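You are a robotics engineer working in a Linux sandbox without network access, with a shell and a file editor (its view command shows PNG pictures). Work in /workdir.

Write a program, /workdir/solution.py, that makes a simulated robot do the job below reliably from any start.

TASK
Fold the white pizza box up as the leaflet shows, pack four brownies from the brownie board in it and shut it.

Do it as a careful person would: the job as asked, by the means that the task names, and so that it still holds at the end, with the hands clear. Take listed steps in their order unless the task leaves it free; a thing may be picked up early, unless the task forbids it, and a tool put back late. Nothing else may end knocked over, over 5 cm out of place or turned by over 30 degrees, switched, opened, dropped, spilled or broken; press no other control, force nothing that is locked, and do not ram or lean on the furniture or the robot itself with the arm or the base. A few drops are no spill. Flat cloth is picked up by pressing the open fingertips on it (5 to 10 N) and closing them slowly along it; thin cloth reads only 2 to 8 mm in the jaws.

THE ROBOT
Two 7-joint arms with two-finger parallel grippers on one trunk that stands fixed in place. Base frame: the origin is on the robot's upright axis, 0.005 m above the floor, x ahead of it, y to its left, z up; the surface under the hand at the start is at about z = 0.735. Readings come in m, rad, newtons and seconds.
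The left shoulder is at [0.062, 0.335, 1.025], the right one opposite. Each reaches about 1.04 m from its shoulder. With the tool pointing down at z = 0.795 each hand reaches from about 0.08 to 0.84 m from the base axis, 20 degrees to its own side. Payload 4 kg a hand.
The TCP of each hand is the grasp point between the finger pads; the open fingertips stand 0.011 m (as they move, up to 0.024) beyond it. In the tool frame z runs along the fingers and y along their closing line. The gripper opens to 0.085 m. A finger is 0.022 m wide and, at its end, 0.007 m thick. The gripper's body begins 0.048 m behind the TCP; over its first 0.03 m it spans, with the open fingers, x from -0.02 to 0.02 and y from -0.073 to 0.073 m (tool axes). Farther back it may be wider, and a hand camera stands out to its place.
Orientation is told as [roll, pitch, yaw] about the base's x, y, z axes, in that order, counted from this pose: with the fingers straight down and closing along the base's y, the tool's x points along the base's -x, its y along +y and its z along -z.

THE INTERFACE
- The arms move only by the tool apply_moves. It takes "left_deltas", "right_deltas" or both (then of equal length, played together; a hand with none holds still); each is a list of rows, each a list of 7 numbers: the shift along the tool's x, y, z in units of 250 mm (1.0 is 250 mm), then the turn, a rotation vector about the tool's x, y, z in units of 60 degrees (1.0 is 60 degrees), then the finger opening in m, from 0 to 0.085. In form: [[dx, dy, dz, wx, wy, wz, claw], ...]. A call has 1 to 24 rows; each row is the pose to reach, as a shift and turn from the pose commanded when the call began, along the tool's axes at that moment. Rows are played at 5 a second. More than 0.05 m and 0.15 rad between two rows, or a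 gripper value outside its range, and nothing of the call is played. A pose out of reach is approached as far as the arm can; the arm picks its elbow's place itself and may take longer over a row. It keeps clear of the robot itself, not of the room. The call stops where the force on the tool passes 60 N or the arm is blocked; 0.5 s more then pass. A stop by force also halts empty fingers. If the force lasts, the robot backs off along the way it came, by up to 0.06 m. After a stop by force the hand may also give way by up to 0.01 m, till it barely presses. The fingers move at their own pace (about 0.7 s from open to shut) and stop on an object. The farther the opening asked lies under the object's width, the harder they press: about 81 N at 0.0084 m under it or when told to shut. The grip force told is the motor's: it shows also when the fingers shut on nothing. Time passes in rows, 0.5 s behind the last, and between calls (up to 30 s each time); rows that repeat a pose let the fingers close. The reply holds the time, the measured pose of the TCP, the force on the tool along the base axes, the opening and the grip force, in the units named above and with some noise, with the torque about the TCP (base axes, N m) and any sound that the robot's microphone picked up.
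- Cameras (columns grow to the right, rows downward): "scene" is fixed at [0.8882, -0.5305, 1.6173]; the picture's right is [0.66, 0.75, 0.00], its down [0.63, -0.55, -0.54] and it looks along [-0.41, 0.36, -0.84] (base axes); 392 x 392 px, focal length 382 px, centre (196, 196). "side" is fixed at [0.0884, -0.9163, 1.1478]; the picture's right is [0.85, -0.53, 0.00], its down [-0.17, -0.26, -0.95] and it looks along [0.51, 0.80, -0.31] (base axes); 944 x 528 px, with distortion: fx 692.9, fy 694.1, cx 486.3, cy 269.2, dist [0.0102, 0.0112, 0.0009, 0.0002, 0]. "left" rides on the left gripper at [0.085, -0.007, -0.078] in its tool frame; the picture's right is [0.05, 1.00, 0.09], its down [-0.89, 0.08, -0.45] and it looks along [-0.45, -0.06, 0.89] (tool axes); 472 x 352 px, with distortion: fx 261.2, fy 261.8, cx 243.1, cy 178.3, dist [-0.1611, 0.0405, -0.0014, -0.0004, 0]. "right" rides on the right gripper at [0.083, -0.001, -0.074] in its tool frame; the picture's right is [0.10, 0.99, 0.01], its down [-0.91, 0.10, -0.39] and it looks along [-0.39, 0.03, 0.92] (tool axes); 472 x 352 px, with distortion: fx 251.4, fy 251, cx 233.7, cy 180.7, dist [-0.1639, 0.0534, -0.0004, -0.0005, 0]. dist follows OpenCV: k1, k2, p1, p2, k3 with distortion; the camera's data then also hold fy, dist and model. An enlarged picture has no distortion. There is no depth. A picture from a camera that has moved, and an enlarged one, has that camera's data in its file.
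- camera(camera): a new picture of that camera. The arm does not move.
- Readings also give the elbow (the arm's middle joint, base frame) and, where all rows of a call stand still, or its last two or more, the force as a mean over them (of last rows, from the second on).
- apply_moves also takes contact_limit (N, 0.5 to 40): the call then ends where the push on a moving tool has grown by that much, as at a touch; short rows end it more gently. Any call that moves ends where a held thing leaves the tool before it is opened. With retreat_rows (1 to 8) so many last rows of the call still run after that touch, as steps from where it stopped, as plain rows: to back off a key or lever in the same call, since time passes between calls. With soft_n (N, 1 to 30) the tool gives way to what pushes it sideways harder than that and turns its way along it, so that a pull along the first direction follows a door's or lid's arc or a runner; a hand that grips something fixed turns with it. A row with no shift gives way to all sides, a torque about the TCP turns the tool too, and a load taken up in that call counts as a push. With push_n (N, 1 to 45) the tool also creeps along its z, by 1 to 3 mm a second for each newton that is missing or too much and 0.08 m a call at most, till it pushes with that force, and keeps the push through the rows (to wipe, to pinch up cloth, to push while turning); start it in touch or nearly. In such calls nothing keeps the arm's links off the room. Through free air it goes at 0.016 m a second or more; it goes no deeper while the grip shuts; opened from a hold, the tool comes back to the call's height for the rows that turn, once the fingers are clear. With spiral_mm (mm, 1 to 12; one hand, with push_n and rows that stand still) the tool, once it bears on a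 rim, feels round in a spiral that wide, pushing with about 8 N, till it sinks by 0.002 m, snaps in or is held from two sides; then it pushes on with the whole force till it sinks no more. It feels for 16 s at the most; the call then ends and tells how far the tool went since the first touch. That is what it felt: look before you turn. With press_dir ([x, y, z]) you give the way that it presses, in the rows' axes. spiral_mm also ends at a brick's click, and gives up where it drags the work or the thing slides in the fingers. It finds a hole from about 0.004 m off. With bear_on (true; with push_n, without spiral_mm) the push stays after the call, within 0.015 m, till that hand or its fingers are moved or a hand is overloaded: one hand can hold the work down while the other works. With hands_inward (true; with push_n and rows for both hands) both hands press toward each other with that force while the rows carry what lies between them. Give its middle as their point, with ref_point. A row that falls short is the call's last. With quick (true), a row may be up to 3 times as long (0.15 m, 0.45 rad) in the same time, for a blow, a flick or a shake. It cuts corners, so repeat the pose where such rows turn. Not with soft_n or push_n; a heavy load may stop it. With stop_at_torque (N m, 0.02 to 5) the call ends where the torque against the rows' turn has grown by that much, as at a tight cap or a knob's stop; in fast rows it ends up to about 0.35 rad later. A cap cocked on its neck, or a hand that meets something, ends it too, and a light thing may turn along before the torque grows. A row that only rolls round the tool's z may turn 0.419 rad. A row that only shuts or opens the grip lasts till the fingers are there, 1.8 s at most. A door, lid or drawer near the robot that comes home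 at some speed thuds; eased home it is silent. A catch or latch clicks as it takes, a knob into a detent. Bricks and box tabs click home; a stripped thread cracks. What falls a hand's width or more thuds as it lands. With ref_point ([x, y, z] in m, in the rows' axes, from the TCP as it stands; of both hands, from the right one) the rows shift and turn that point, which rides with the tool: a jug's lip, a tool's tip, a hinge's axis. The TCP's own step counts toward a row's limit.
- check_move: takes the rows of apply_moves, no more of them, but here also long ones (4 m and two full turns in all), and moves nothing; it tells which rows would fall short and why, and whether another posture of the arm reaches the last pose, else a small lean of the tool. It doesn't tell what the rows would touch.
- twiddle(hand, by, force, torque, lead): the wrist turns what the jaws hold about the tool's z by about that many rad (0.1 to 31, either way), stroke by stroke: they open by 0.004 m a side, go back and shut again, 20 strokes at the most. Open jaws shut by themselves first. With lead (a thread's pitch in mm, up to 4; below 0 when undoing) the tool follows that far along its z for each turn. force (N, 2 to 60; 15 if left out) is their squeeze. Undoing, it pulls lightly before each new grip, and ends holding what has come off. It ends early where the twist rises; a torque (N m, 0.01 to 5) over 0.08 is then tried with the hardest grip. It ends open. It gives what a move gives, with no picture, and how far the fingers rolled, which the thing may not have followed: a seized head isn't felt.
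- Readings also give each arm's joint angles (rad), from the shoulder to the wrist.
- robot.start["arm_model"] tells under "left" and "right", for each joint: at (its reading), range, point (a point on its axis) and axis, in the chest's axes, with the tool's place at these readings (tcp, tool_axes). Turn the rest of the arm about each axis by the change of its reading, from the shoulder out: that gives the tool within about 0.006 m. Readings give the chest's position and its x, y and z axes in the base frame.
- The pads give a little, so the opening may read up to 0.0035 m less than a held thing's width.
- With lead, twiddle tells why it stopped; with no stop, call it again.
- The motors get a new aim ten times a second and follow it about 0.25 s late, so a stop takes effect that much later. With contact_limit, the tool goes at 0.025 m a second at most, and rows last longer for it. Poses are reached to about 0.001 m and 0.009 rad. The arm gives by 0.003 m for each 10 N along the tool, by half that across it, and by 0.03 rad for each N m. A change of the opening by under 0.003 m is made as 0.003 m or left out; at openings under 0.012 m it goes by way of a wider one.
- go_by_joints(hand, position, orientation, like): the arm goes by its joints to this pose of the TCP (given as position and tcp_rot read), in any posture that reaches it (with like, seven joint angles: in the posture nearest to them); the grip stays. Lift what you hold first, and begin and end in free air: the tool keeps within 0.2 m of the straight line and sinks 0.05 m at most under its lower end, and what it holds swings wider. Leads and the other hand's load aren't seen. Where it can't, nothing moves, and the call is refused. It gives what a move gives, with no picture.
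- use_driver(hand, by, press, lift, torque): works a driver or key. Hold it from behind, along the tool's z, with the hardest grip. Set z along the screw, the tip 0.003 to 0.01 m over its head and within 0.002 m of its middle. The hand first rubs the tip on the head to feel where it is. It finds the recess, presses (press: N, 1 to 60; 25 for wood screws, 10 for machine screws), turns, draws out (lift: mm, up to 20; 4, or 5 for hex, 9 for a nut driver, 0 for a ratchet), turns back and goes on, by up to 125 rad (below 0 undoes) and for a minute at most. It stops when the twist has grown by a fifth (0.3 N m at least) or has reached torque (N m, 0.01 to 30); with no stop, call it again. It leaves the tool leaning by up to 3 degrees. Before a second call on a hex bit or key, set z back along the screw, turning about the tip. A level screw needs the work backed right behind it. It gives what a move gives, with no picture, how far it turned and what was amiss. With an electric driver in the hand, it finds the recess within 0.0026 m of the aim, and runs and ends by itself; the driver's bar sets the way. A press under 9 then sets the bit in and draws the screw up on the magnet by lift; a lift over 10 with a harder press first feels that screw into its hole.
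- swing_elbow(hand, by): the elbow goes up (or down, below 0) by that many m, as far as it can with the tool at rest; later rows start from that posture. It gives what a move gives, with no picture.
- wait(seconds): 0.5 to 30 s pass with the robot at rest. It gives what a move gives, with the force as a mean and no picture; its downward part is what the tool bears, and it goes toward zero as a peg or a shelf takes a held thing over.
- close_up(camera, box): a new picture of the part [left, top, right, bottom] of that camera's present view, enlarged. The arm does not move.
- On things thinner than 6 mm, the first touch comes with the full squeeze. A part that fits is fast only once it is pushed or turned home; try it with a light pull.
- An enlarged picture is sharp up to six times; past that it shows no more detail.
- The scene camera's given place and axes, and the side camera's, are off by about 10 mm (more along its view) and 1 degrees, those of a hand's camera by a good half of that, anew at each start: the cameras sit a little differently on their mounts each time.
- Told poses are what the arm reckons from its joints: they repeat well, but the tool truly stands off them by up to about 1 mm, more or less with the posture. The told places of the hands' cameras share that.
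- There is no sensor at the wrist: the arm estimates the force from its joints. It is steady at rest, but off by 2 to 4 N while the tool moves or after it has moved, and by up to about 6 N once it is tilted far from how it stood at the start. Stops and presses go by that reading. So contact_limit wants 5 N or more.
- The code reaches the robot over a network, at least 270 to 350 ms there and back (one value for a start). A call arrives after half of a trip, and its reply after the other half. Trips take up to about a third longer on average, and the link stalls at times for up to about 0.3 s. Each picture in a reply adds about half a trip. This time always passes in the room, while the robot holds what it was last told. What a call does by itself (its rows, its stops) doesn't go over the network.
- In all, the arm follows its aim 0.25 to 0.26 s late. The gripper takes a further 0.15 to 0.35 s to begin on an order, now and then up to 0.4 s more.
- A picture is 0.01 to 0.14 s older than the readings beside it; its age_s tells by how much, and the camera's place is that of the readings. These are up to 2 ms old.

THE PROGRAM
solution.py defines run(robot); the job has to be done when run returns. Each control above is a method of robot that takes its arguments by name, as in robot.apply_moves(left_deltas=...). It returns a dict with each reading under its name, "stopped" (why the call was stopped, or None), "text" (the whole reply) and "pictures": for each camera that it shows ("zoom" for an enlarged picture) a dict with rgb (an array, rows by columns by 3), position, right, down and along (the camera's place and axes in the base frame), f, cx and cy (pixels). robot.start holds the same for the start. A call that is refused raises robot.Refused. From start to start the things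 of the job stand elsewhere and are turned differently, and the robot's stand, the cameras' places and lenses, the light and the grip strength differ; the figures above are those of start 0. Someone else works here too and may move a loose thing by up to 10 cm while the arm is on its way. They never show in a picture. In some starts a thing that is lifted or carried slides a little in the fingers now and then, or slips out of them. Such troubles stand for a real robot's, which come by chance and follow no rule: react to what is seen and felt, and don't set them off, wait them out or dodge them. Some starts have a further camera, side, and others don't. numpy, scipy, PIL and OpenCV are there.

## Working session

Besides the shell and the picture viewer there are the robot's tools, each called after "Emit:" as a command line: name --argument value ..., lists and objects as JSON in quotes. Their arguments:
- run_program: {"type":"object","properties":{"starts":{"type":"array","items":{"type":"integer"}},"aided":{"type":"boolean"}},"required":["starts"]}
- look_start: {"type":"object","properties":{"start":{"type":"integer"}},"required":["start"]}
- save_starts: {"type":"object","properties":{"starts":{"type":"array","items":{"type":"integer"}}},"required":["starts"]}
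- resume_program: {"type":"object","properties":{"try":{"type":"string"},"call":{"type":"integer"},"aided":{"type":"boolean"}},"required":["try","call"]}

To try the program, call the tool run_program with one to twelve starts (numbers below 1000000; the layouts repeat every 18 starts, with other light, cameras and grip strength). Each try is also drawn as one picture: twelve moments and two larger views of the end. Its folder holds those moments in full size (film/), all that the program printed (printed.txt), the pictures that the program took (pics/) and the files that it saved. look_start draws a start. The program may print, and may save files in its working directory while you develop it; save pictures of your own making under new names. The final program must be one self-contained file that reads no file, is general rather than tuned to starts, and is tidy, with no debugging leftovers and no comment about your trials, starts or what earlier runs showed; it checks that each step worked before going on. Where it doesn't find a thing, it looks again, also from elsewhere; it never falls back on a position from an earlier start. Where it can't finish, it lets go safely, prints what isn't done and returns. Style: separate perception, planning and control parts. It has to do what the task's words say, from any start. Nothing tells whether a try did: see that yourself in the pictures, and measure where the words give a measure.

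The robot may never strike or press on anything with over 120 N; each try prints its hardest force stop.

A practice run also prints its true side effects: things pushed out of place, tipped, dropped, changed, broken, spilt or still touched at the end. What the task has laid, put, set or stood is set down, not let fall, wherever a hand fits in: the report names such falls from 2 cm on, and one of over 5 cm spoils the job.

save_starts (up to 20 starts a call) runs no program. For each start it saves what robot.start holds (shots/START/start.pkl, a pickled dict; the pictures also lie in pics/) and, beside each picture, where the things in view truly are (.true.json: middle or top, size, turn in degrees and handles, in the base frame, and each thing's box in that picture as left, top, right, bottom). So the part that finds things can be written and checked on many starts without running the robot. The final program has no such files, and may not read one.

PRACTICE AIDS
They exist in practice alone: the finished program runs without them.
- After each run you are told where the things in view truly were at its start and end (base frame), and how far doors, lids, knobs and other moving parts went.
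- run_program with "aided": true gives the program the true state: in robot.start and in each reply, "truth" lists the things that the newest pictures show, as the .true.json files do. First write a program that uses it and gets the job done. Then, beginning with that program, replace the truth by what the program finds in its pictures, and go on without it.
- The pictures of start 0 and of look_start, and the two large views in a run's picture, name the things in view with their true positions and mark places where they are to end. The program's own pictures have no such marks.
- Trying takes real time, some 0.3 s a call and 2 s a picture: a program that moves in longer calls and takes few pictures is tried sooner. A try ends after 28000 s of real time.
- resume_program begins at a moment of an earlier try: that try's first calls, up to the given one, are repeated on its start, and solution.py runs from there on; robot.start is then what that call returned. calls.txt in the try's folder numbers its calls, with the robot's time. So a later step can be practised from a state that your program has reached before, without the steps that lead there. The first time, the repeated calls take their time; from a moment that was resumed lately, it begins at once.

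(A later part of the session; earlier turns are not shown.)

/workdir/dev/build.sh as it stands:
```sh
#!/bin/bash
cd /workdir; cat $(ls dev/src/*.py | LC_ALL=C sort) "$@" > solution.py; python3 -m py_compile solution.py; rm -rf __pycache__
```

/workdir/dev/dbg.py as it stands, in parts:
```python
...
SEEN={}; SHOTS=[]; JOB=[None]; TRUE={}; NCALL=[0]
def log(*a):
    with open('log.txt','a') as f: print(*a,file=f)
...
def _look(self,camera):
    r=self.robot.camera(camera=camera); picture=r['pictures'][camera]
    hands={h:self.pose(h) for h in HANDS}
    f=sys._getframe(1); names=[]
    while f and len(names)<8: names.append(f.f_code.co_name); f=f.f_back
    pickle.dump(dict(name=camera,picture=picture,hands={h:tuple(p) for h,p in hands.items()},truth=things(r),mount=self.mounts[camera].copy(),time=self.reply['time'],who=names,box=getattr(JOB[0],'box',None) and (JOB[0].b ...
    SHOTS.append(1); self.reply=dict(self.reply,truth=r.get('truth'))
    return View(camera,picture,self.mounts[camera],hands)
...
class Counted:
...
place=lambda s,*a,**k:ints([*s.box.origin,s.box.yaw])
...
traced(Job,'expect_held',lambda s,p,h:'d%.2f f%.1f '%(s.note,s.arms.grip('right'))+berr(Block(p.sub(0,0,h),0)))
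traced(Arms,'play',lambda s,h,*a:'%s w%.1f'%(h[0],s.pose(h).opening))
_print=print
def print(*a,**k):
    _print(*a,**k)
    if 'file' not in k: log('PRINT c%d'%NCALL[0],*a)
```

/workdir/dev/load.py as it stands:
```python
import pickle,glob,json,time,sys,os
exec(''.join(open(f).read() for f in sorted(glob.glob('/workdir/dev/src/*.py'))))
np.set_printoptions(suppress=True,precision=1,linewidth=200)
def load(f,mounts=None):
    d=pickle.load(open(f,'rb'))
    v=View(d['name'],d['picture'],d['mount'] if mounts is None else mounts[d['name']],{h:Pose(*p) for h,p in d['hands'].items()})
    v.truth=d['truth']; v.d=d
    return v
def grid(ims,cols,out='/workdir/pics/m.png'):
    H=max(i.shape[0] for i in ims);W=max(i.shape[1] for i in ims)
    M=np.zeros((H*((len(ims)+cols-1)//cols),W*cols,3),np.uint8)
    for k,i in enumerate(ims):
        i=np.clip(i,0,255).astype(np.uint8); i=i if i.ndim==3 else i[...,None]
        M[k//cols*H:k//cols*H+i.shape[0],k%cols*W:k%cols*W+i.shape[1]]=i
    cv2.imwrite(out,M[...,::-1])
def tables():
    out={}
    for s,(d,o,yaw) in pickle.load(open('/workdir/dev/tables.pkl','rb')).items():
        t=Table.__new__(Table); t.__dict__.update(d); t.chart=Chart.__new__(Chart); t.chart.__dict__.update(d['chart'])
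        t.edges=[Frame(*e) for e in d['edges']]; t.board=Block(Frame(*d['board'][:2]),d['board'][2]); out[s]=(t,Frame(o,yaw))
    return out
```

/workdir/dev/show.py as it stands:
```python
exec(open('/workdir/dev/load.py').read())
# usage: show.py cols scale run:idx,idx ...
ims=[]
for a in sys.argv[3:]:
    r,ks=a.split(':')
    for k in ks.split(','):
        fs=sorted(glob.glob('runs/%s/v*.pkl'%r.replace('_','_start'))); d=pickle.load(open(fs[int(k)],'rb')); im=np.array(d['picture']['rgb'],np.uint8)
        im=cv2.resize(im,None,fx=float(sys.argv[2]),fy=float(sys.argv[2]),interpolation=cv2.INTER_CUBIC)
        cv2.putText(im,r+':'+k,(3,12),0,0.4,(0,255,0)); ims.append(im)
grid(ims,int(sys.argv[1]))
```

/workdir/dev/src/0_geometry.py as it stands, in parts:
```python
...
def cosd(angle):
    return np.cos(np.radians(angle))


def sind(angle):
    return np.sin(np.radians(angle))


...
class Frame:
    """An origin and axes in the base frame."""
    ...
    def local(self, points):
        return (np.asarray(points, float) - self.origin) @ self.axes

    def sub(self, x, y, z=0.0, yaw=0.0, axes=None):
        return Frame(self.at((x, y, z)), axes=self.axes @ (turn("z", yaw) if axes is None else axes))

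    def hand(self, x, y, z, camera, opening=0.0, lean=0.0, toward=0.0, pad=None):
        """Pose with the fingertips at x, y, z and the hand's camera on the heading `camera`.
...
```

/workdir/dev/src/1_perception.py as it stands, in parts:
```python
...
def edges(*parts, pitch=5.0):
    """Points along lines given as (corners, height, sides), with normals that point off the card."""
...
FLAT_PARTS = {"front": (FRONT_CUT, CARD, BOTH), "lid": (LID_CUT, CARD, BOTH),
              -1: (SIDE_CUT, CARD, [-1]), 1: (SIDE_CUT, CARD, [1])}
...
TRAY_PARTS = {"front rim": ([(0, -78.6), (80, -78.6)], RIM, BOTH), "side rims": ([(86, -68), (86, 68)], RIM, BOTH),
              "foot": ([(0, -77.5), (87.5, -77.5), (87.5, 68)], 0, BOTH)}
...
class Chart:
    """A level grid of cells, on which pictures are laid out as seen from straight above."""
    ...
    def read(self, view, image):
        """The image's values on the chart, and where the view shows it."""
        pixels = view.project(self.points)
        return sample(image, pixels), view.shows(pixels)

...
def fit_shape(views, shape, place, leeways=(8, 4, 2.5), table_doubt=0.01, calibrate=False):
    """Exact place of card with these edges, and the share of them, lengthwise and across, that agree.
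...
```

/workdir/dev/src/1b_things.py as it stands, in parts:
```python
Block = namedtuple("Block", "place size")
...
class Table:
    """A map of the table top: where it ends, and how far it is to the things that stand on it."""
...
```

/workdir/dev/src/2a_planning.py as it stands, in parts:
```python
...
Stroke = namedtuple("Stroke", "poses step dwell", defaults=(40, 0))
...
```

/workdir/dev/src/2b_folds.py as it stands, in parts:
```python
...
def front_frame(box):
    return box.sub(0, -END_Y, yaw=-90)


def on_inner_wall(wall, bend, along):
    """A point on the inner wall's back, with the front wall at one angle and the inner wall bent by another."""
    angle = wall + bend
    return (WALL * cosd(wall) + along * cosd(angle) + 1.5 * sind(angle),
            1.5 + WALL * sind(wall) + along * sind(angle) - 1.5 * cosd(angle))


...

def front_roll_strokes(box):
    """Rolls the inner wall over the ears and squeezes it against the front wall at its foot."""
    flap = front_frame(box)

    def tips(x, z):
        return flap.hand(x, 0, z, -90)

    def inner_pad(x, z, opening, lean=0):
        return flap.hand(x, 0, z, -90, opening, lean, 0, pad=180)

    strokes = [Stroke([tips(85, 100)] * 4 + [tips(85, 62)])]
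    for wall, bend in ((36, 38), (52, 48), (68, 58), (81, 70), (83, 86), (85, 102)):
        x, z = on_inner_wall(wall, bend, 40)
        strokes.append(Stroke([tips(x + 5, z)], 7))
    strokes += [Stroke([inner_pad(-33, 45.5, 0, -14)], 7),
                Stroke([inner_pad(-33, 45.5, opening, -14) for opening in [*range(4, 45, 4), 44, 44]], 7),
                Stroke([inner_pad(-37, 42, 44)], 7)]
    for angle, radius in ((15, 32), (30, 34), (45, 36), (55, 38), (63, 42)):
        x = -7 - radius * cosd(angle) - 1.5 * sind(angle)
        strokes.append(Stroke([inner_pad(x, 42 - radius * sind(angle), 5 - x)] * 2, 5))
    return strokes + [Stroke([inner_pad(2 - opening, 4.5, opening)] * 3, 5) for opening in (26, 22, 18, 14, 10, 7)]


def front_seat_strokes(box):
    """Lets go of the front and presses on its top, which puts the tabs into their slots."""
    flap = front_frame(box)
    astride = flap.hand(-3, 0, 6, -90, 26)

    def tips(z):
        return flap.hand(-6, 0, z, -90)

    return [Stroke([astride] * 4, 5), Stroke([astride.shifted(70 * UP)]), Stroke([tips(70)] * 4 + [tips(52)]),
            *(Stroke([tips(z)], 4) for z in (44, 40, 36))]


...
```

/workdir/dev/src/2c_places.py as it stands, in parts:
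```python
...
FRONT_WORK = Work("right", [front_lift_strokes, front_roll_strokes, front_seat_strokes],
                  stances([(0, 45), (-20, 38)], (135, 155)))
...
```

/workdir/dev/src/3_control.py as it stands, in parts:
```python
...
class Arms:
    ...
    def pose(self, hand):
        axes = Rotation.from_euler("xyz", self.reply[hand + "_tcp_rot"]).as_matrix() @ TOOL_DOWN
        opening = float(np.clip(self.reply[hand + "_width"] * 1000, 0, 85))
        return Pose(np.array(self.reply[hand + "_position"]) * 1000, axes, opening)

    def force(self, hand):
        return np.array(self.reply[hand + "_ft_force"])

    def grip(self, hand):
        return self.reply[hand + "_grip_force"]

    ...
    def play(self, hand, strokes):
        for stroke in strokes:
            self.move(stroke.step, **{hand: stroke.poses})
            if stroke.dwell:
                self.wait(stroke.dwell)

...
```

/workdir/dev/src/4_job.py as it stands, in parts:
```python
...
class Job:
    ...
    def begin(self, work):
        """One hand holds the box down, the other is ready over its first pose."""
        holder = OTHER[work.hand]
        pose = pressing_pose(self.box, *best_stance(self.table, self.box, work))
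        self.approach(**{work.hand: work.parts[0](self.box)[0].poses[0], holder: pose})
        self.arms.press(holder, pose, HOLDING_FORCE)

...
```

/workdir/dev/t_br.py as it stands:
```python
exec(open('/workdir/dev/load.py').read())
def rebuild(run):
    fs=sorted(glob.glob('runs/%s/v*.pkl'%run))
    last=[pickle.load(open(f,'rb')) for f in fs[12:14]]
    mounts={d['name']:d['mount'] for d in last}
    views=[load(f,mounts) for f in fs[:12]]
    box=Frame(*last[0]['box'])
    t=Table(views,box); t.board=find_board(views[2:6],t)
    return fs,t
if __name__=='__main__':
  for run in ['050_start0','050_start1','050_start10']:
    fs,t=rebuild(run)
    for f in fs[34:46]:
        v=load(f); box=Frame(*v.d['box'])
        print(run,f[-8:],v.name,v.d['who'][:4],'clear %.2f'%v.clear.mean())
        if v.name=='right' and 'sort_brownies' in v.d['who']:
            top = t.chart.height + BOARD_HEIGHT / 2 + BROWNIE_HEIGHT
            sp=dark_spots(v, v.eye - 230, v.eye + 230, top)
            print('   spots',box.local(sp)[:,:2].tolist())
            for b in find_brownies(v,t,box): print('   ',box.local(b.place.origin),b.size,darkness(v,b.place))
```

```bash
cd /workdir && cat > dev/resume.py <<'EOF'
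# usage: resume.py RUN VIEW_INDEX 'statements'   (box = fit of views VIEW_INDEX-2, VIEW_INDEX-1)
import sys,base64,zlib,subprocess
__name__='x'
exec(open('/workdir/dev/t_br.py').read())
run,k,code=sys.argv[1].replace('_','_start'),int(sys.argv[2]),sys.argv[3]
fs,t=rebuild(run)
vs=[load(f) for f in fs[k-2:k]]
d=pickle.load(open(fs[k],'rb')) if k<len(fs) else None
keys=vs[0].d.get('marks') or eval(sys.argv[4])
allm={**FLAT_PARTS,**TRAY_PARTS}
box=Frame(*d['box']) if d and 'slide' not in d['who'] else fit_shape(vs,edges(*[allm[x] for x in keys]),Frame(*vs[0].d['box']),(12,6,3))[0]
L=lambda a:np.asarray(a).tolist()
st=dict(mounts={v.name:L(v.mount) for v in vs},box=(L(box.origin),float(box.yaw)),keys=keys,h=float(t.chart.height),edges=[(L(e.origin),float(e.yaw)) for e in t.edges],
        board=(L(t.board.place.origin),float(t.board.place.yaw),float(t.board.size)),stand=base64.b64encode(zlib.compress(np.packbits(t.to_stand==0).tobytes())).decode())
open('/tmp/resume_part.py','w').write('''
import base64,zlib
ST=%r
def restored(robot):
    j=JOB[0]=Job(Counted(robot))
    for n,m in ST['mounts'].items(): j.arms.mounts[n][:]=m
    j.box=Frame(*ST['box']); allm={**FLAT_PARTS,**TRAY_PARTS}; j.marks={k:allm[k] for k in ST['keys']}
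    if 'lid' not in j.marks: j.headroom['left']=225
    t=j.table=Table.__new__(Table); t.chart=Chart((100, -700), (1100, 800),ST['h'],5.0); t.edges=[Frame(*e) for e in ST['edges']]
    t.board=Block(Frame(*ST['board'][:2]),ST['board'][2]); sh=t.chart.points.shape[:2]
    m=np.unpackbits(np.frombuffer(zlib.decompress(base64.b64decode(ST['stand'])),np.uint8))[:sh[0]*sh[1]].reshape(sh)
    t.to_stand=5*ndimage.distance_transform_edt(m==0)
    return j
def run(robot):
    j=restored(robot); A=j.arms
    try:
%s
    except Exception as e:
        print('FAILED',e); log(traceback.format_exc()[-600:])
    log('END',' '.join('%%s=%%d'%%kv for kv in sorted(SEEN.items())))
'''%(st,'\n'.join('        '+l for l in code.split('\n'))))
subprocess.run(['dev/build.sh','dev/dbg.py','/tmp/resume_part.py'])
print(st['box'])
EOF
sed -i "s/time=self.reply\['time'\],who=names,/time=self.reply['time'],who=names,marks=list(JOB[0].marks),/" dev/dbg.py
python3 dev/resume.py 050_6 24 'j.begin(FRONT_WORK._replace(parts=FRONT_WORK.parts[1:]))
F=front_frame(j.box)
for s in front_roll_strokes(j.box):
    A.play("right",[s]); p=A.pose("right"); log("   tips",F.local(p.tips),"cmd",F.local(A.commanded["right"].tips),"f",A.force("right")@F.axes)
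    A.look("right")' "['lid']"
```

```text
([502.4279346945005, 189.17630930024887, 749.0674101582517], -104.48691653208)
```

Emit:
resume_program --try "050_start6" --call 131 --aided true

```text
start 6: the program ran to its end; ended at 362 s after 46 calls; force stops 0; side effects: treat box is still touched; treat box front is still touched; treat box inner is still touched; picture: runs/051_start6/film.png
truly, at the start (base frame, m): white pizza box middle [0.448, 0.12, 0.751], turned -92.0 degrees; brownie middle [0.544, -0.19, 0.774], turned 114.0 degrees; white pizza box inside top [0.449, 0.12, 0.752], turned -92.0 degrees; brownie middle [0.49, -0.095, 0.774], turned -130.0 degrees; brownie middle [0.573, -0.098, 0.774], turned 163.0 degrees; brownie middle [0.454, -0.197, 0.774], turned -45.0 degrees; white pizza box back wall middle [0.546, 0.117, 0.751], turned to -0.0 degrees (shut 90.0, open 0.0); white pizza box left back ear middle [0.548, 0.225, 0.751], turned to 0.0 degrees (shut 90.0, open 0.0); white pizza box left side middle [0.451, 0.228, 0.751], turned to 0.0 degrees (shut 90.0, open 0.0); white pizza box lid middle [0.639, 0.115, 0.751], turned to 0.0 degrees (shut 90.0, open 0.0); brownie board middle [0.516, -0.144, 0.755], turned 165.0 degrees; white pizza box left lid wing middle [0.645, 0.213, 0.751], turned to 0.0 degrees (shut 90.0, open 0.0); white pizza box right back ear middle [0.542, 0.009, 0.751], turned to 0.0 degrees (shut 90.0, open 0.0); white pizza box right side middle [0.445, 0.012, 0.751], turned to 0.0 degrees (shut 90.0, open 0.0); white pizza box front wall middle [0.349, 0.123, 0.751], turned to -0.0 degrees (shut 90.0, open 0.0); white pizza box right lid wing middle [0.639, 0.016, 0.751], turned to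 0.0 degrees (shut 90.0, open 0.0)
truly, at the end (base frame, m): white pizza box middle [0.5, 0.19, 0.751], turned -105.0 degrees; brownie middle [0.544, -0.19, 0.774], turned 114.0 degrees; white pizza box inside top [0.502, 0.19, 0.752], turned -105.0 degrees; brownie middle [0.49, -0.095, 0.774], turned -130.0 degrees; brownie middle [0.573, -0.098, 0.774], turned 163.0 degrees; brownie middle [0.454, -0.197, 0.774], turned -45.0 degrees; white pizza box inner wall middle [0.433, 0.208, 0.775], turned to 109.6 degrees (shut 90.0, open 0.0); white pizza box front wall middle [0.426, 0.21, 0.773], turned to 89.9 degrees (shut 90.0, open 0.0); white pizza box wall top middle [0.43, 0.209, 0.795], turned to 70.5 degrees (shut 90.0, open 0.0); white pizza box left back ear middle [0.586, 0.232, 0.773], turned to 92.6 degrees (shut 90.0, open 0.0); white pizza box right front ear middle [0.414, 0.151, 0.773], turned to 89.6 degrees (shut 90.0, open 0.0); white pizza box left front ear middle [0.445, 0.267, 0.773], turned to 89.6 degrees (shut 90.0, open 0.0); white pizza box back wall middle [0.595, 0.165, 0.751], turned to 0.0 degrees (shut 90.0, open 0.0); white pizza box left side middle [0.523, 0.274, 0.773], turned to 88.2 degrees (shut 90.0, open 0.0); white pizza box right back ear middle [0.554, 0.111, 0.773], turned to 92.4 degrees (shut 90.0, open 0.0); white pizza box right side middle [0.478, 0.106, 0.773], turned to 88.1 degrees (shut 90.0, open 0.0)
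truly, parts that move: white pizza box back wall turns from 90 (shut) to 0 (open) degrees: -0 at the start, -0.1 to -0 on the way, 0 at the end; white pizza box left back ear turns from 90 (shut) to 0 (open) degrees: 0 at the start, -16.4 to 172 on the way, 92.6 at the end; white pizza box left side turns from 90 (shut) to 0 (open) degrees: 0 at the start, 0 to 141.9 on the way, 88.2 at the end; white pizza box lid turns from 90 (shut) to 0 (open) degrees: 0 at the start, 0 to 0.1 on the way, -0 at the end; white pizza box left lid wing turns from 90 (shut) to 0 (open) degrees: 0 at the start, 0 to 0 on the way, 0 at the end; white pizza box right back ear turns from 90 (shut) to 0 (open) degrees: 0 at the start, -14.4 to 171.9 on the way, 92.4 at the end; white pizza box right side turns from 90 (shut) to 0 (open) degrees: 0 at the start, 0 to 141.2 on the way, 88.1 at the end; white pizza box front wall turns from 90 (shut) to 0 (open) degrees: -0 at the start, -0 to 91.2 on the way, 89.9 at the end
```

```bash
cd /workdir && cat runs/051_start6/log.txt | cut -c1-160 | paste - - | sed 's/e([^)]*)//g'
```

```text
c4 t316 v0 begin 1,-1,37  FW=36 LBE=92 LFE=95 LS=83 RBE=92 RFE=92 RS=83 WT=37	c5 t318 v0 play r w0.0  
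   tips [84.2 -0.9 62.3] cmd [85. -0. 62.] f [-0.9  0.1  1.7]	c7 t321 v1 play r w0.0  FW=39 WT=42
   tips [52.7 -0.5 65.1] cmd [52.3  0.  64.8] f [ 1.4 -1.9  0.2]	c9 t324 v2 play r w0.0  FW=57
   tips [26.2 -0.  75.5] cmd [26. -0. 75.] f [2.5 0.7 2.6]	c11 t326 v3 play r w0.0  FW=72 IW=3 WT=50
   tips [-1.   0.4 74. ] cmd [-1.2  0.  74.6] f [3.4 0.1 0.3]	c13 t328 v4 play r w0.0  FW=85 WT=59
   tips [-23.    0.5  64.5] cmd [-22.5  -0.   64.7] f [2.9 1.4 4.5]	c15 t329 v5 play r w0.0  IW=10 RFE=95 WT=66
   tips [-28.5   0.   56.3] cmd [-28.7   0.   53.3] f [2.3 1.8 7.3]	c17 t331 v6 play r w0.0  FW=91 IW=29 LFE=98 RFE=98 WT=62
   tips [-32.4  -0.3  47.7] cmd [-31.1  -0.   41. ] f [-0.3  4.6 11.1]	c19 t333 v7 play r w0.0  IW=24 WT=67
   tips [-33.3  -0.3  47.1] cmd [-33.   -0.   45.5] f [0.8 1.  7.3]	c21 t336 v8 play r w44.3  RS=85
   tips [-12.7  -0.3  52.7] cmd [-11.7  -0.   50.8] f [-1.9  1.2  6.5]	c23 t338 v9 play r w44.7  IW=27
   tips [-15.4  -0.5  44.3] cmd [-15.   0.  42.] f [-0.9 -0.1  6.2]	c25 t340 v10 play r w45.6  IW=35 LS=86
   tips [-19.   -0.6  38. ] cmd [-16.6   0.   33.7] f [-1.8 -0.2  8.1]	c27 t342 v11 play r w43.7  IW=42 LFE=94 RFE=94 WT=78
   tips [-17.9  -0.4  28.4] cmd [-16.1   0.   25. ] f [ 0.3 -0.   5.9]	c29 t343 v12 play r w40.3  IW=55 RS=88 WT=83
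   tips [-15.9  -0.5  19.5] cmd [-14.3   0.   16.5] f [-1.5 -0.1  5.3]	c31 t345 v13 play r w37.2  LS=89 WT=92
   tips [-14.4  -0.4  15. ] cmd [-12.5   0.   10.9] f [-1.2 -1.5  7.4]	c33 t347 v14 play r w31.5  FW=88 IW=52 LFE=89 RFE=89 WT=95
   tips [-12.7   0.1   4.9] cmd [-11.2  -0.    4.6] f [-1.6  0.1  4.3]	c35 t350 v15 play r w27.5  IW=58
   tips [-10.9   0.1   3.6] cmd [-11.   -0.    4.5] f [-0.4 -2.8  2.9]	c37 t352 v16 play r w24.8  IW=63
   tips [-9.5  0.3  3.5] cmd [-9.  -0.   4.5] f [-0.9 -2.2  0.2]	c39 t354 v17 play r w22.9  IW=71 WT=89
   tips [-8.8  0.4  3.8] cmd [-7.   0.   4.5] f [-1.6  1.5 -2.7]	c41 t357 v18 play r w19.9  IW=83 WT=81
   tips [-7.1  0.3  3.6] cmd [-5.   0.   4.5] f [-3.5  1.9 -3.3]	c43 t359 v19 play r w15.1  IW=99 WT=72
   tips [-4.8  0.4  3.8] cmd [-3.  -0.   4.5] f [-4.4  0.7 -1.8]	c45 t361 v20 play r w9.2  IW=109
   tips [-1.7  0.2  3.8] cmd [-1.5  0.   4.5] f [-3.4 -0.5 -1.6]	END FW=88 IW=109 LBE=92 LFE=89 LS=89 RBE=92 RFE=89 RS=88 WT=72
```

```bash
cd /workdir && python3 dev/resume.py 050_6 24 'F=front_frame(j.box)
def st(): p=A.pose("right"); log("   tips",F.local(p.tips),"w %.1f g %.0f"%(p.opening,A.grip("right")),"f",A.force("right")@F.axes,A.force("left")@F.axes)
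st(); A.look("right"); A.look("left")
for lean in (3,6,9,12,6,0):
    w=A.pose("right").opening
    A.play("right",[Stroke([F.hand(2-w/2,0,4.5,-90,5,lean,0)]*2,5)]); st()
A.look("right")' "['lid']"
```

```text
([502.4279346945005, 189.17630930024887, 749.0674101582517], -104.48691653208)
```

Emit:
resume_program --try "050_start6" --call 156 --aided true

```text
start 6: the program ran to its end; ended at 359 s after 9 calls; force stops 0; side effects: treat box is still touched; treat box front is still touched; treat box inner is still touched; picture: runs/052_start6/film.png
truly, at the start (base frame, m): white pizza box middle [0.448, 0.12, 0.751], turned -92.0 degrees; brownie middle [0.544, -0.19, 0.774], turned 114.0 degrees; white pizza box inside top [0.449, 0.12, 0.752], turned -92.0 degrees; brownie middle [0.49, -0.095, 0.774], turned -130.0 degrees; brownie middle [0.573, -0.098, 0.774], turned 163.0 degrees; brownie middle [0.454, -0.197, 0.774], turned -45.0 degrees; white pizza box back wall middle [0.546, 0.117, 0.751], turned to -0.0 degrees (shut 90.0, open 0.0); white pizza box left back ear middle [0.548, 0.225, 0.751], turned to 0.0 degrees (shut 90.0, open 0.0); white pizza box left side middle [0.451, 0.228, 0.751], turned to 0.0 degrees (shut 90.0, open 0.0); white pizza box lid middle [0.639, 0.115, 0.751], turned to 0.0 degrees (shut 90.0, open 0.0); brownie board middle [0.516, -0.144, 0.755], turned 165.0 degrees; white pizza box left lid wing middle [0.645, 0.213, 0.751], turned to 0.0 degrees (shut 90.0, open 0.0); white pizza box right back ear middle [0.542, 0.009, 0.751], turned to 0.0 degrees (shut 90.0, open 0.0); white pizza box right side middle [0.445, 0.012, 0.751], turned to 0.0 degrees (shut 90.0, open 0.0); white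 pizza box front wall middle [0.349, 0.123, 0.751], turned to -0.0 degrees (shut 90.0, open 0.0); white pizza box right lid wing middle [0.639, 0.016, 0.751], turned to 0.0 degrees (shut 90.0, open 0.0)
truly, at the end (base frame, m): white pizza box middle [0.501, 0.19, 0.751], turned -105.0 degrees; brownie middle [0.544, -0.19, 0.774], turned 114.0 degrees; white pizza box inside top [0.502, 0.19, 0.752], turned -105.0 degrees; brownie middle [0.49, -0.095, 0.774], turned -130.0 degrees; brownie middle [0.573, -0.098, 0.774], turned 163.0 degrees; brownie middle [0.454, -0.197, 0.774], turned -45.0 degrees; white pizza box wall top middle [0.429, 0.209, 0.794], turned to 90.1 degrees (shut 90.0, open 0.0); white pizza box inner wall middle [0.44, 0.206, 0.774], turned to 70.3 degrees (shut 90.0, open 0.0); white pizza box front wall middle [0.426, 0.21, 0.773], turned to 88.9 degrees (shut 90.0, open 0.0); white pizza box left back ear middle [0.586, 0.232, 0.773], turned to 92.6 degrees (shut 90.0, open 0.0); white pizza box left front ear middle [0.445, 0.267, 0.773], turned to 89.8 degrees (shut 90.0, open 0.0); white pizza box right front ear middle [0.415, 0.151, 0.773], turned to 89.8 degrees (shut 90.0, open 0.0); white pizza box back wall middle [0.596, 0.165, 0.751], turned to 0.0 degrees (shut 90.0, open 0.0); white pizza box left side middle [0.523, 0.274, 0.773], turned to 89.1 degrees (shut 90.0, open 0.0); white pizza box right back ear middle [0.555, 0.111, 0.773], turned to 92.4 degrees (shut 90.0, open 0.0); white pizza box right side middle [0.479, 0.106, 0.773], turned to 89.1 degrees (shut 90.0, open 0.0)
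truly, parts that move: white pizza box back wall turns from 90 (shut) to 0 (open) degrees: -0 at the start, -0 to -0 on the way, 0 at the end; white pizza box left back ear turns from 90 (shut) to 0 (open) degrees: 0 at the start, 0 to 92.6 on the way, 92.6 at the end; white pizza box left side turns from 90 (shut) to 0 (open) degrees: 0 at the start, 0 to 90.3 on the way, 89.1 at the end; white pizza box lid turns from 90 (shut) to 0 (open) degrees: 0 at the start, 0 to 0 on the way, 0 at the end; white pizza box left lid wing turns from 90 (shut) to 0 (open) degrees: 0 at the start, 0 to 0 on the way, 0 at the end; white pizza box right back ear turns from 90 (shut) to 0 (open) degrees: 0 at the start, 0 to 92.4 on the way, 92.4 at the end; white pizza box right side turns from 90 (shut) to 0 (open) degrees: 0 at the start, 0 to 90.3 on the way, 89.1 at the end; white pizza box front wall turns from 90 (shut) to 0 (open) degrees: -0 at the start, -0 to 91.2 on the way, 88.9 at the end
```

```bash
cd /workdir && cat runs/052_start6/log.txt | cut -c1-160; python3 dev/show.py 3 1 052_6:0,1,2
```

```text
   tips [-7.3 -2.2 15.4] w 20.4 g 33 f [-3.4  3.5 17.2] [-2.4  2.3 34.8]
c3 t352 v2 play r w20.4 e(-0.4 -1.6 0.4 -0.5) FW=88 IW=64 LBE=92 LFE=89 LS=90 RBE=92 RFE=89 RS=90 WT=94
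   tips [-7.2 -2.2 15.3] w 20.4 g 32 f [-1.7  5.3 29.9] [-2.7  2.1 34.5]
c4 t353 v2 play r w19.9 e(-0.4 -1.6 0.4 -0.5) 
   tips [-7.3 -2.3 14.9] w 19.9 g 31 f [-2.3  5.2 26.9] [-2.6  2.1 34.4]
c5 t355 v2 play r w19.9 e(-0.4 -1.6 0.4 -0.5) 
   tips [-7.3 -2.3 14.6] w 19.9 g 31 f [-3.1  6.3 28. ] [-2.6  2.1 34.6]
c6 t356 v2 play r w19.9 e(-0.4 -1.6 0.4 -0.5) IW=67
   tips [-7.3 -2.5 14.4] w 19.9 g 31 f [-2.6  5.9 28.9] [-1.8  1.8 34.8]
c7 t357 v2 play r w19.5 e(-0.4 -1.6 0.4 -0.5) WT=92
   tips [-6.9 -2.7 14.7] w 19.5 g 30 f [ 0.2  5.2 29.8] [-1.7  1.6 34.8]
c8 t358 v2 play r w19.5 e(-0.4 -1.6 0.4 -0.5) 
   tips [-6.7 -2.4 15.4] w 19.5 g 30 f [-0.4  5.  30.7] [-1.8  1.8 34.9]
END FW=88 IW=67 LBE=92 LFE=89 LS=90 RBE=92 RFE=89 RS=90 WT=92
```

View /workdir/pics/m.png

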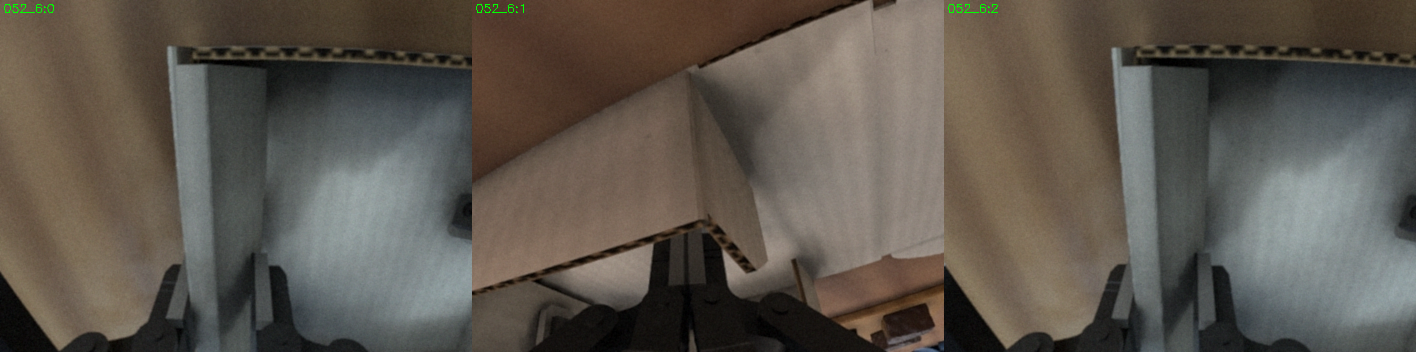

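```bash
cd /workdir && python3 dev/resume.py 050_6 24 'F=front_frame(j.box)
def st(): p=A.pose("right"); log("   tips",F.local(p.tips),"w %.1f g %.0f"%(p.opening,A.grip("right")),"f",A.force("right")@F.axes)
st(); A.look("right")
for s in front_roll_strokes(j.box)[-7:]:
    A.play("right",[s]); st()' "['lid']"
```

```text
([502.4279346945005, 189.17630930024887, 749.0674101582517], -104.48691653208)
```

Emit:
resume_program --try "050_start6" --call 150 --aided true

```text
start 6: the program ran to its end; ended at 352 s after 8 calls; force stops 0; side effects: treat box is still touched; treat box front is still touched; treat box inner is still touched; picture: runs/053_start6/film.png
truly, at the start (base frame, m): white pizza box middle [0.448, 0.12, 0.751], turned -92.0 degrees; brownie middle [0.544, -0.19, 0.774], turned 114.0 degrees; white pizza box inside top [0.449, 0.12, 0.752], turned -92.0 degrees; brownie middle [0.49, -0.095, 0.774], turned -130.0 degrees; brownie middle [0.573, -0.098, 0.774], turned 163.0 degrees; brownie middle [0.454, -0.197, 0.774], turned -45.0 degrees; white pizza box back wall middle [0.546, 0.117, 0.751], turned to -0.0 degrees (shut 90.0, open 0.0); white pizza box left back ear middle [0.548, 0.225, 0.751], turned to 0.0 degrees (shut 90.0, open 0.0); white pizza box left side middle [0.451, 0.228, 0.751], turned to 0.0 degrees (shut 90.0, open 0.0); white pizza box lid middle [0.639, 0.115, 0.751], turned to 0.0 degrees (shut 90.0, open 0.0); brownie board middle [0.516, -0.144, 0.755], turned 165.0 degrees; white pizza box left lid wing middle [0.645, 0.213, 0.751], turned to 0.0 degrees (shut 90.0, open 0.0); white pizza box right back ear middle [0.542, 0.009, 0.751], turned to 0.0 degrees (shut 90.0, open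 0.0); white pizza box right side middle [0.445, 0.012, 0.751], turned to 0.0 degrees (shut 90.0, open 0.0); white pizza box front wall middle [0.349, 0.123, 0.751], turned to -0.0 degrees (shut 90.0, open 0.0); white pizza box right lid wing middle [0.639, 0.016, 0.751], turned to 0.0 degrees (shut 90.0, open 0.0)
truly, at the end (base frame, m): white pizza box middle [0.501, 0.19, 0.751], turned -105.0 degrees; brownie middle [0.544, -0.19, 0.774], turned 114.0 degrees; white pizza box inside top [0.502, 0.19, 0.752], turned -105.0 degrees; brownie middle [0.49, -0.095, 0.774], turned -130.0 degrees; brownie middle [0.573, -0.098, 0.774], turned 163.0 degrees; brownie middle [0.454, -0.197, 0.774], turned -45.0 degrees; white pizza box wall top middle [0.429, 0.209, 0.794], turned to 95.6 degrees (shut 90.0, open 0.0); white pizza box inner wall middle [0.44, 0.206, 0.774], turned to 62.8 degrees (shut 90.0, open 0.0); white pizza box front wall middle [0.426, 0.21, 0.773], turned to 88.5 degrees (shut 90.0, open 0.0); white pizza box left back ear middle [0.586, 0.232, 0.772], turned to 92.6 degrees (shut 90.0, open 0.0); white pizza box left front ear middle [0.445, 0.266, 0.772], turned to 89.5 degrees (shut 90.0, open 0.0); white pizza box right front ear middle [0.415, 0.151, 0.772], turned to 89.5 degrees (shut 90.0, open 0.0); white pizza box back wall middle [0.596, 0.165, 0.751], turned to 0.0 degrees (shut 90.0, open 0.0); white pizza box left side middle [0.523, 0.274, 0.773], turned to 90.2 degrees (shut 90.0, open 0.0); white pizza box right back ear middle [0.555, 0.112, 0.772], turned to 92.4 degrees (shut 90.0, open 0.0); white pizza box right side middle [0.479, 0.107, 0.773], turned to 90.2 degrees (shut 90.0, open 0.0)
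truly, parts that move: white pizza box back wall turns from 90 (shut) to 0 (open) degrees: -0 at the start, -0 to -0 on the way, 0 at the end; white pizza box left back ear turns from 90 (shut) to 0 (open) degrees: 0 at the start, 0 to 92.6 on the way, 92.6 at the end; white pizza box left side turns from 90 (shut) to 0 (open) degrees: 0 at the start, 0 to 90.3 on the way, 90.2 at the end; white pizza box lid turns from 90 (shut) to 0 (open) degrees: 0 at the start, 0 to 0 on the way, 0 at the end; white pizza box left lid wing turns from 90 (shut) to 0 (open) degrees: 0 at the start, 0 to 0 on the way, 0 at the end; white pizza box right back ear turns from 90 (shut) to 0 (open) degrees: 0 at the start, 0 to 92.4 on the way, 92.4 at the end; white pizza box right side turns from 90 (shut) to 0 (open) degrees: 0 at the start, 0 to 90.3 on the way, 90.2 at the end; white pizza box front wall turns from 90 (shut) to 0 (open) degrees: -0 at the start, -0 to 91.2 on the way, 88.5 at the end
```

```bash
cd /workdir && cat runs/053_start6/log.txt | cut -c1-160 | sed 's/e([^)]*)//g'
```

```text
   tips [-12.5  -2.   11.9] w 34.4 g 4 f [-1.4  0.3 12.6]
c2 t342 v1 play r w35.9  FW=90 IW=57 LBE=92 LFE=89 LS=90 RBE=92 RFE=89 RS=90 WT=98
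   tips [-13.5  -1.8  10.7] w 35.9 g 8 f [-0.8 -0.2 18.6]
c3 t344 v1 play r w35.7  
   tips [-13.3  -1.9  10.9] w 35.7 g 27 f [-1.5  0.6 17.3]
c4 t345 v1 play r w35.3  
   tips [-13.   -1.9  10.8] w 35.3 g 26 f [-2.2  1.2 17.6]
c5 t346 v1 play r w35.3  
   tips [-12.7  -1.8  10.9] w 35.3 g 25 f [-4.4  0.1 17.1]
c6 t348 v1 play r w34.4  
   tips [-12.3  -2.1  11. ] w 34.4 g 23 f [-6.3 -2.5 16.8]
c7 t350 v1 play r w20.8  IW=61
   tips [-7.4 -2.1 15.2] w 20.8 g 34 f [-3.5  3.1 24.1]
c8 t352 v1 play r w20.8  
   tips [-7.2 -2.2 15.2] w 20.8 g 32 f [-4.1  3.4 24. ]
END FW=90 IW=61 LBE=92 LFE=89 LS=90 RBE=92 RFE=89 RS=90 WT=98
```

```bash
cd /workdir && python3 - <<'EOF'
exec(open('/workdir/dev/load.py').read())
ims=[]
for f in ['runs/053_start6/v000.pkl','runs/051_start6/v014.pkl','runs/052_start6/v000.pkl','runs/051_start6/v018.pkl']:
    im=np.array(pickle.load(open(f,'rb'))['picture']['rgb'],np.float32)[190:352,60:380]
    ims.append(cv2.resize(255*(im/255)**0.6,None,fx=2.2,fy=2.2,interpolation=cv2.INTER_CUBIC))
grid(ims,2)
EOF
```

```text
(no output)
```

View /workdir/pics/m.png

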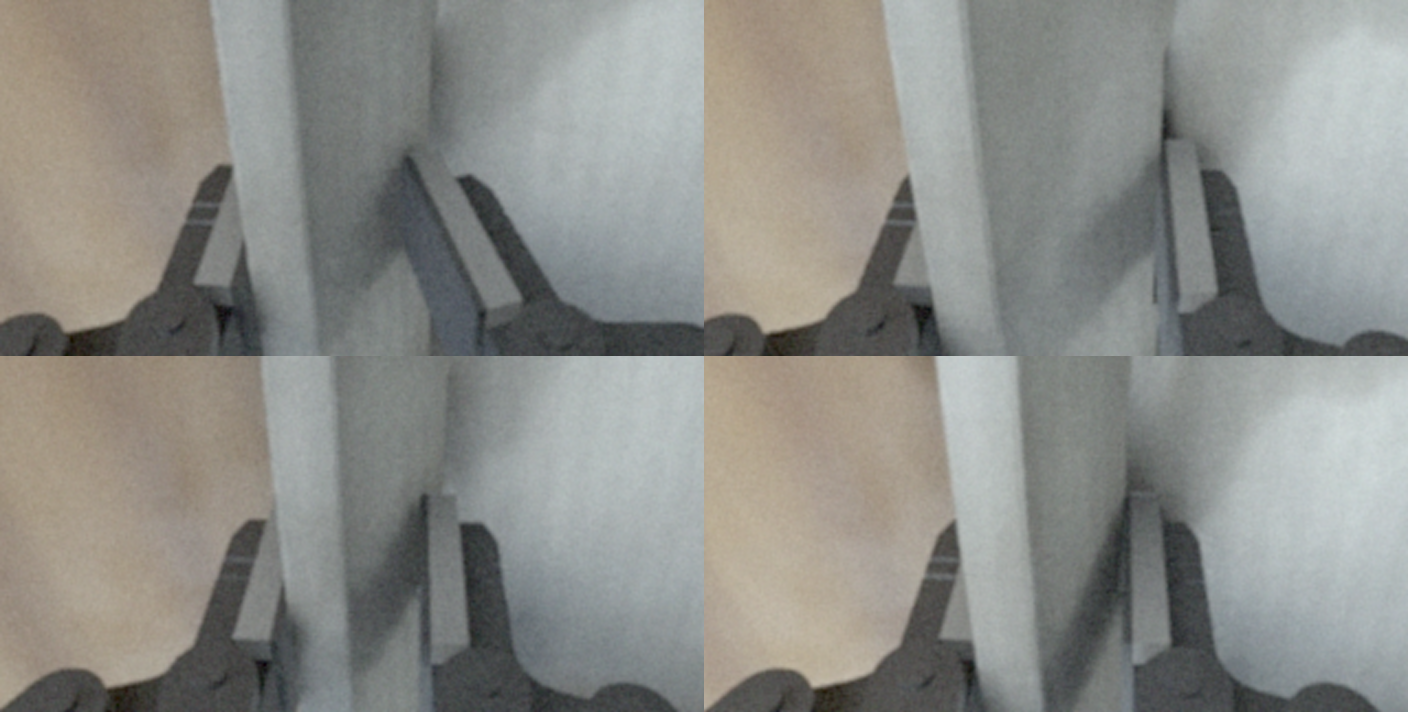

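View /workdir/runs/053_start6/film.png

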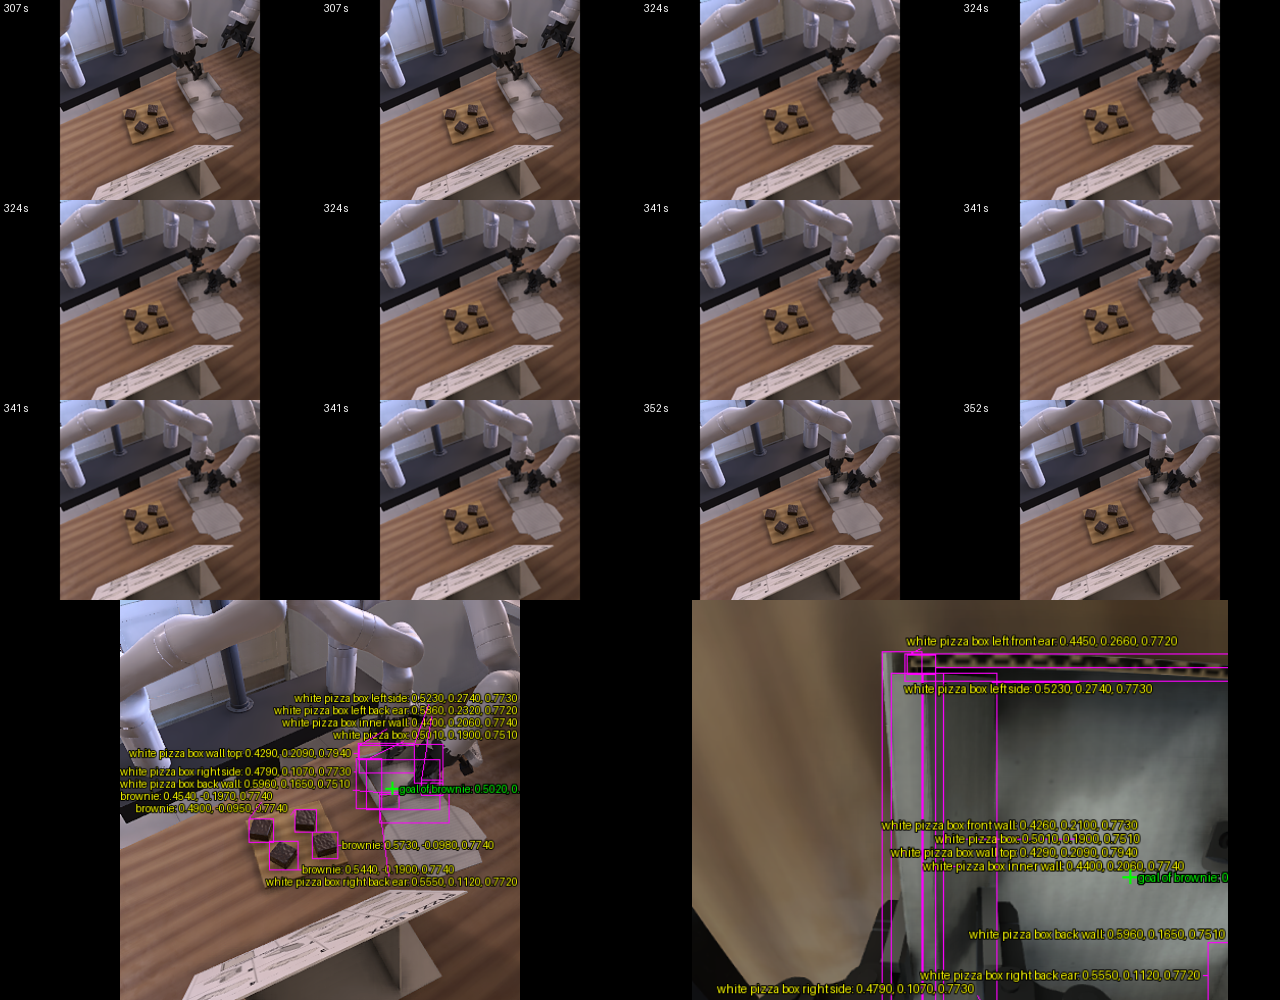

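```bash
cd /workdir && python3 - <<'EOF'
import re
p='dev/src/2b_folds.py'; s=open(p).read()
a=s.index('def front_roll_strokes'); b=s.index('def front_seat_strokes')
s=s[:a]+'''def front_roll_strokes(box, rolled_before=False):
    """Rolls the inner wall over the ears, a pad staying near its edge, and squeezes it against the front wall."""
    flap = front_frame(box)

    def tips(x, z):
        return flap.hand(x, 0, z, -90)

    def inner_pad(x, z, opening, lean=0):
        return flap.hand(x, 0, z, -90, opening, lean, 0, pad=180)

    way = [on_inner_wall(*angles, 40) for angles in ((36, 38), (52, 48), (68, 58), (81, 70), (83, 86), (85, 100))]
    if rolled_before:
        way = [(40, 52), (-15, 52), way[-1]]
    strokes = [Stroke([tips(85, 100)] * 4 + [tips(85, 62)]), *(Stroke([tips(x + 5, z)], 7) for x, z in way),
               Stroke([inner_pad(-43, 45.5, 0, -14)], 7),
               Stroke([inner_pad(-43, 45.5, opening, -14) for opening in [*range(4, 53, 4), 52, 52]], 7),
               Stroke([inner_pad(-43.5, 42, 52)], 7)]
    for angle, radius in ((15, 37), (30, 37.5), (45, 38), (55, 39), (63, 40)):
        x = -7 - radius * cosd(angle) - 1.5 * sind(angle)
        strokes.append(Stroke([inner_pad(x, 42 - radius * sind(angle), 5 - x)] * 2, 5))
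    return strokes + [Stroke([inner_pad(2 - opening, 5.5, opening)] * 3, 5) for opening in (26, 22, 18, 14, 10, 6)]


'''+s[b:]
open(p,'w').write(s)
p='dev/dbg.py'; s=open(p).read()
s=s.replace("'%s w%.1f'%(h[0],s.pose(h).opening)","'%s w%.1f g%d'%(h[0],s.pose(h).opening,s.grip(h))")
open(p,'w').write(s)
EOF
cat > /tmp/code.txt <<'EOF'
j.box=j.box.sub(0,DY)
j.begin(FRONT_WORK._replace(parts=FRONT_WORK.parts[1:]))
F=front_frame(j.box)
for k,s in enumerate(front_roll_strokes(j.box)+front_seat_strokes(j.box)):
    A.play("right",[s]); p=A.pose("right"); log("   tips",F.local(p.tips),"cmd",F.local(A.commanded["right"].tips),"f",A.force("right")@F.axes)
EOF
python3 dev/resume.py 050_6 24 "$(sed s/DY/0/ /tmp/code.txt)" "['lid']"
```

```text
([502.4279346945005, 189.17630930024887, 749.0674101582517], -104.48691653208)
```

Emit:
resume_program --try "050_start6" --call 131 --aided true

```text
start 6: the program ran to its end; ended at 361 s after 34 calls; force stops 0; side effects: treat box is still touched; treat box inner is still touched; picture: runs/054_start6/film.png
truly, at the start (base frame, m): white pizza box middle [0.448, 0.12, 0.751], turned -92.0 degrees; brownie middle [0.544, -0.19, 0.774], turned 114.0 degrees; white pizza box inside top [0.449, 0.12, 0.752], turned -92.0 degrees; brownie middle [0.49, -0.095, 0.774], turned -130.0 degrees; brownie middle [0.573, -0.098, 0.774], turned 163.0 degrees; brownie middle [0.454, -0.197, 0.774], turned -45.0 degrees; white pizza box back wall middle [0.546, 0.117, 0.751], turned to -0.0 degrees (shut 90.0, open 0.0); white pizza box left back ear middle [0.548, 0.225, 0.751], turned to 0.0 degrees (shut 90.0, open 0.0); white pizza box left side middle [0.451, 0.228, 0.751], turned to 0.0 degrees (shut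 90.0, open 0.0); white pizza box lid middle [0.639, 0.115, 0.751], turned to 0.0 degrees (shut 90.0, open 0.0); brownie board middle [0.516, -0.144, 0.755], turned 165.0 degrees; white pizza box left lid wing middle [0.645, 0.213, 0.751], turned to 0.0 degrees (shut 90.0, open 0.0); white pizza box right back ear middle [0.542, 0.009, 0.751], turned to 0.0 degrees (shut 90.0, open 0.0); white pizza box right side middle [0.445, 0.012, 0.751], turned to 0.0 degrees (shut 90.0, open 0.0); white pizza box front wall middle [0.349, 0.123, 0.751], turned to -0.0 degrees (shut 90.0, open 0.0); white pizza box right lid wing middle [0.639, 0.016, 0.751], turned to 0.0 degrees (shut 90.0, open 0.0)
truly, at the end (base frame, m): white pizza box middle [0.499, 0.19, 0.751], turned -105.0 degrees; brownie middle [0.544, -0.19, 0.774], turned 114.0 degrees; white pizza box inside top [0.501, 0.19, 0.752], turned -105.0 degrees; brownie middle [0.49, -0.095, 0.774], turned -130.0 degrees; brownie middle [0.573, -0.098, 0.774], turned 163.0 degrees; brownie middle [0.454, -0.197, 0.774], turned -45.0 degrees; white pizza box inner wall middle [0.424, 0.21, 0.794], turned to 73.3 degrees (shut 90.0, open 0.0); white pizza box left back ear middle [0.585, 0.232, 0.773], turned to 92.6 degrees (shut 90.0, open 0.0); white pizza box wall top middle [0.402, 0.215, 0.79], turned to 49.3 degrees (shut 90.0, open 0.0); white pizza box front wall middle [0.413, 0.213, 0.769], turned to 55.0 degrees (shut 90.0, open 0.0); white pizza box left side middle [0.521, 0.274, 0.773], turned to 89.1 degrees (shut 90.0, open 0.0); white pizza box back wall middle [0.594, 0.165, 0.751], turned to 0.0 degrees (shut 90.0, open 0.0); white pizza box left front ear middle [0.445, 0.266, 0.773], turned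 to 93.4 degrees (shut 90.0, open 0.0); white pizza box right front ear middle [0.415, 0.15, 0.773], turned to 94.2 degrees (shut 90.0, open 0.0); white pizza box right back ear middle [0.553, 0.111, 0.773], turned to 92.4 degrees (shut 90.0, open 0.0); white pizza box right side middle [0.477, 0.106, 0.773], turned to 89.1 degrees (shut 90.0, open 0.0)
truly, parts that move: white pizza box back wall turns from 90 (shut) to 0 (open) degrees: -0 at the start, -0 to -0 on the way, 0 at the end; white pizza box left back ear turns from 90 (shut) to 0 (open) degrees: 0 at the start, 0 to 92.6 on the way, 92.6 at the end; white pizza box left side turns from 90 (shut) to 0 (open) degrees: 0 at the start, 0 to 89.1 on the way, 89.1 at the end; white pizza box lid turns from 90 (shut) to 0 (open) degrees: 0 at the start, 0 to 0 on the way, 0 at the end; white pizza box left lid wing turns from 90 (shut) to 0 (open) degrees: 0 at the start, 0 to 0 on the way, 0 at the end; white pizza box right back ear turns from 90 (shut) to 0 (open) degrees: 0 at the start, 0 to 92.4 on the way, 92.4 at the end; white pizza box right side turns from 90 (shut) to 0 (open) degrees: 0 at the start, 0 to 89.1 on the way, 89.1 at the end; white pizza box front wall turns from 90 (shut) to 0 (open) degrees: -0 at the start, -0 to 91.2 on the way, 55 at the end
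```

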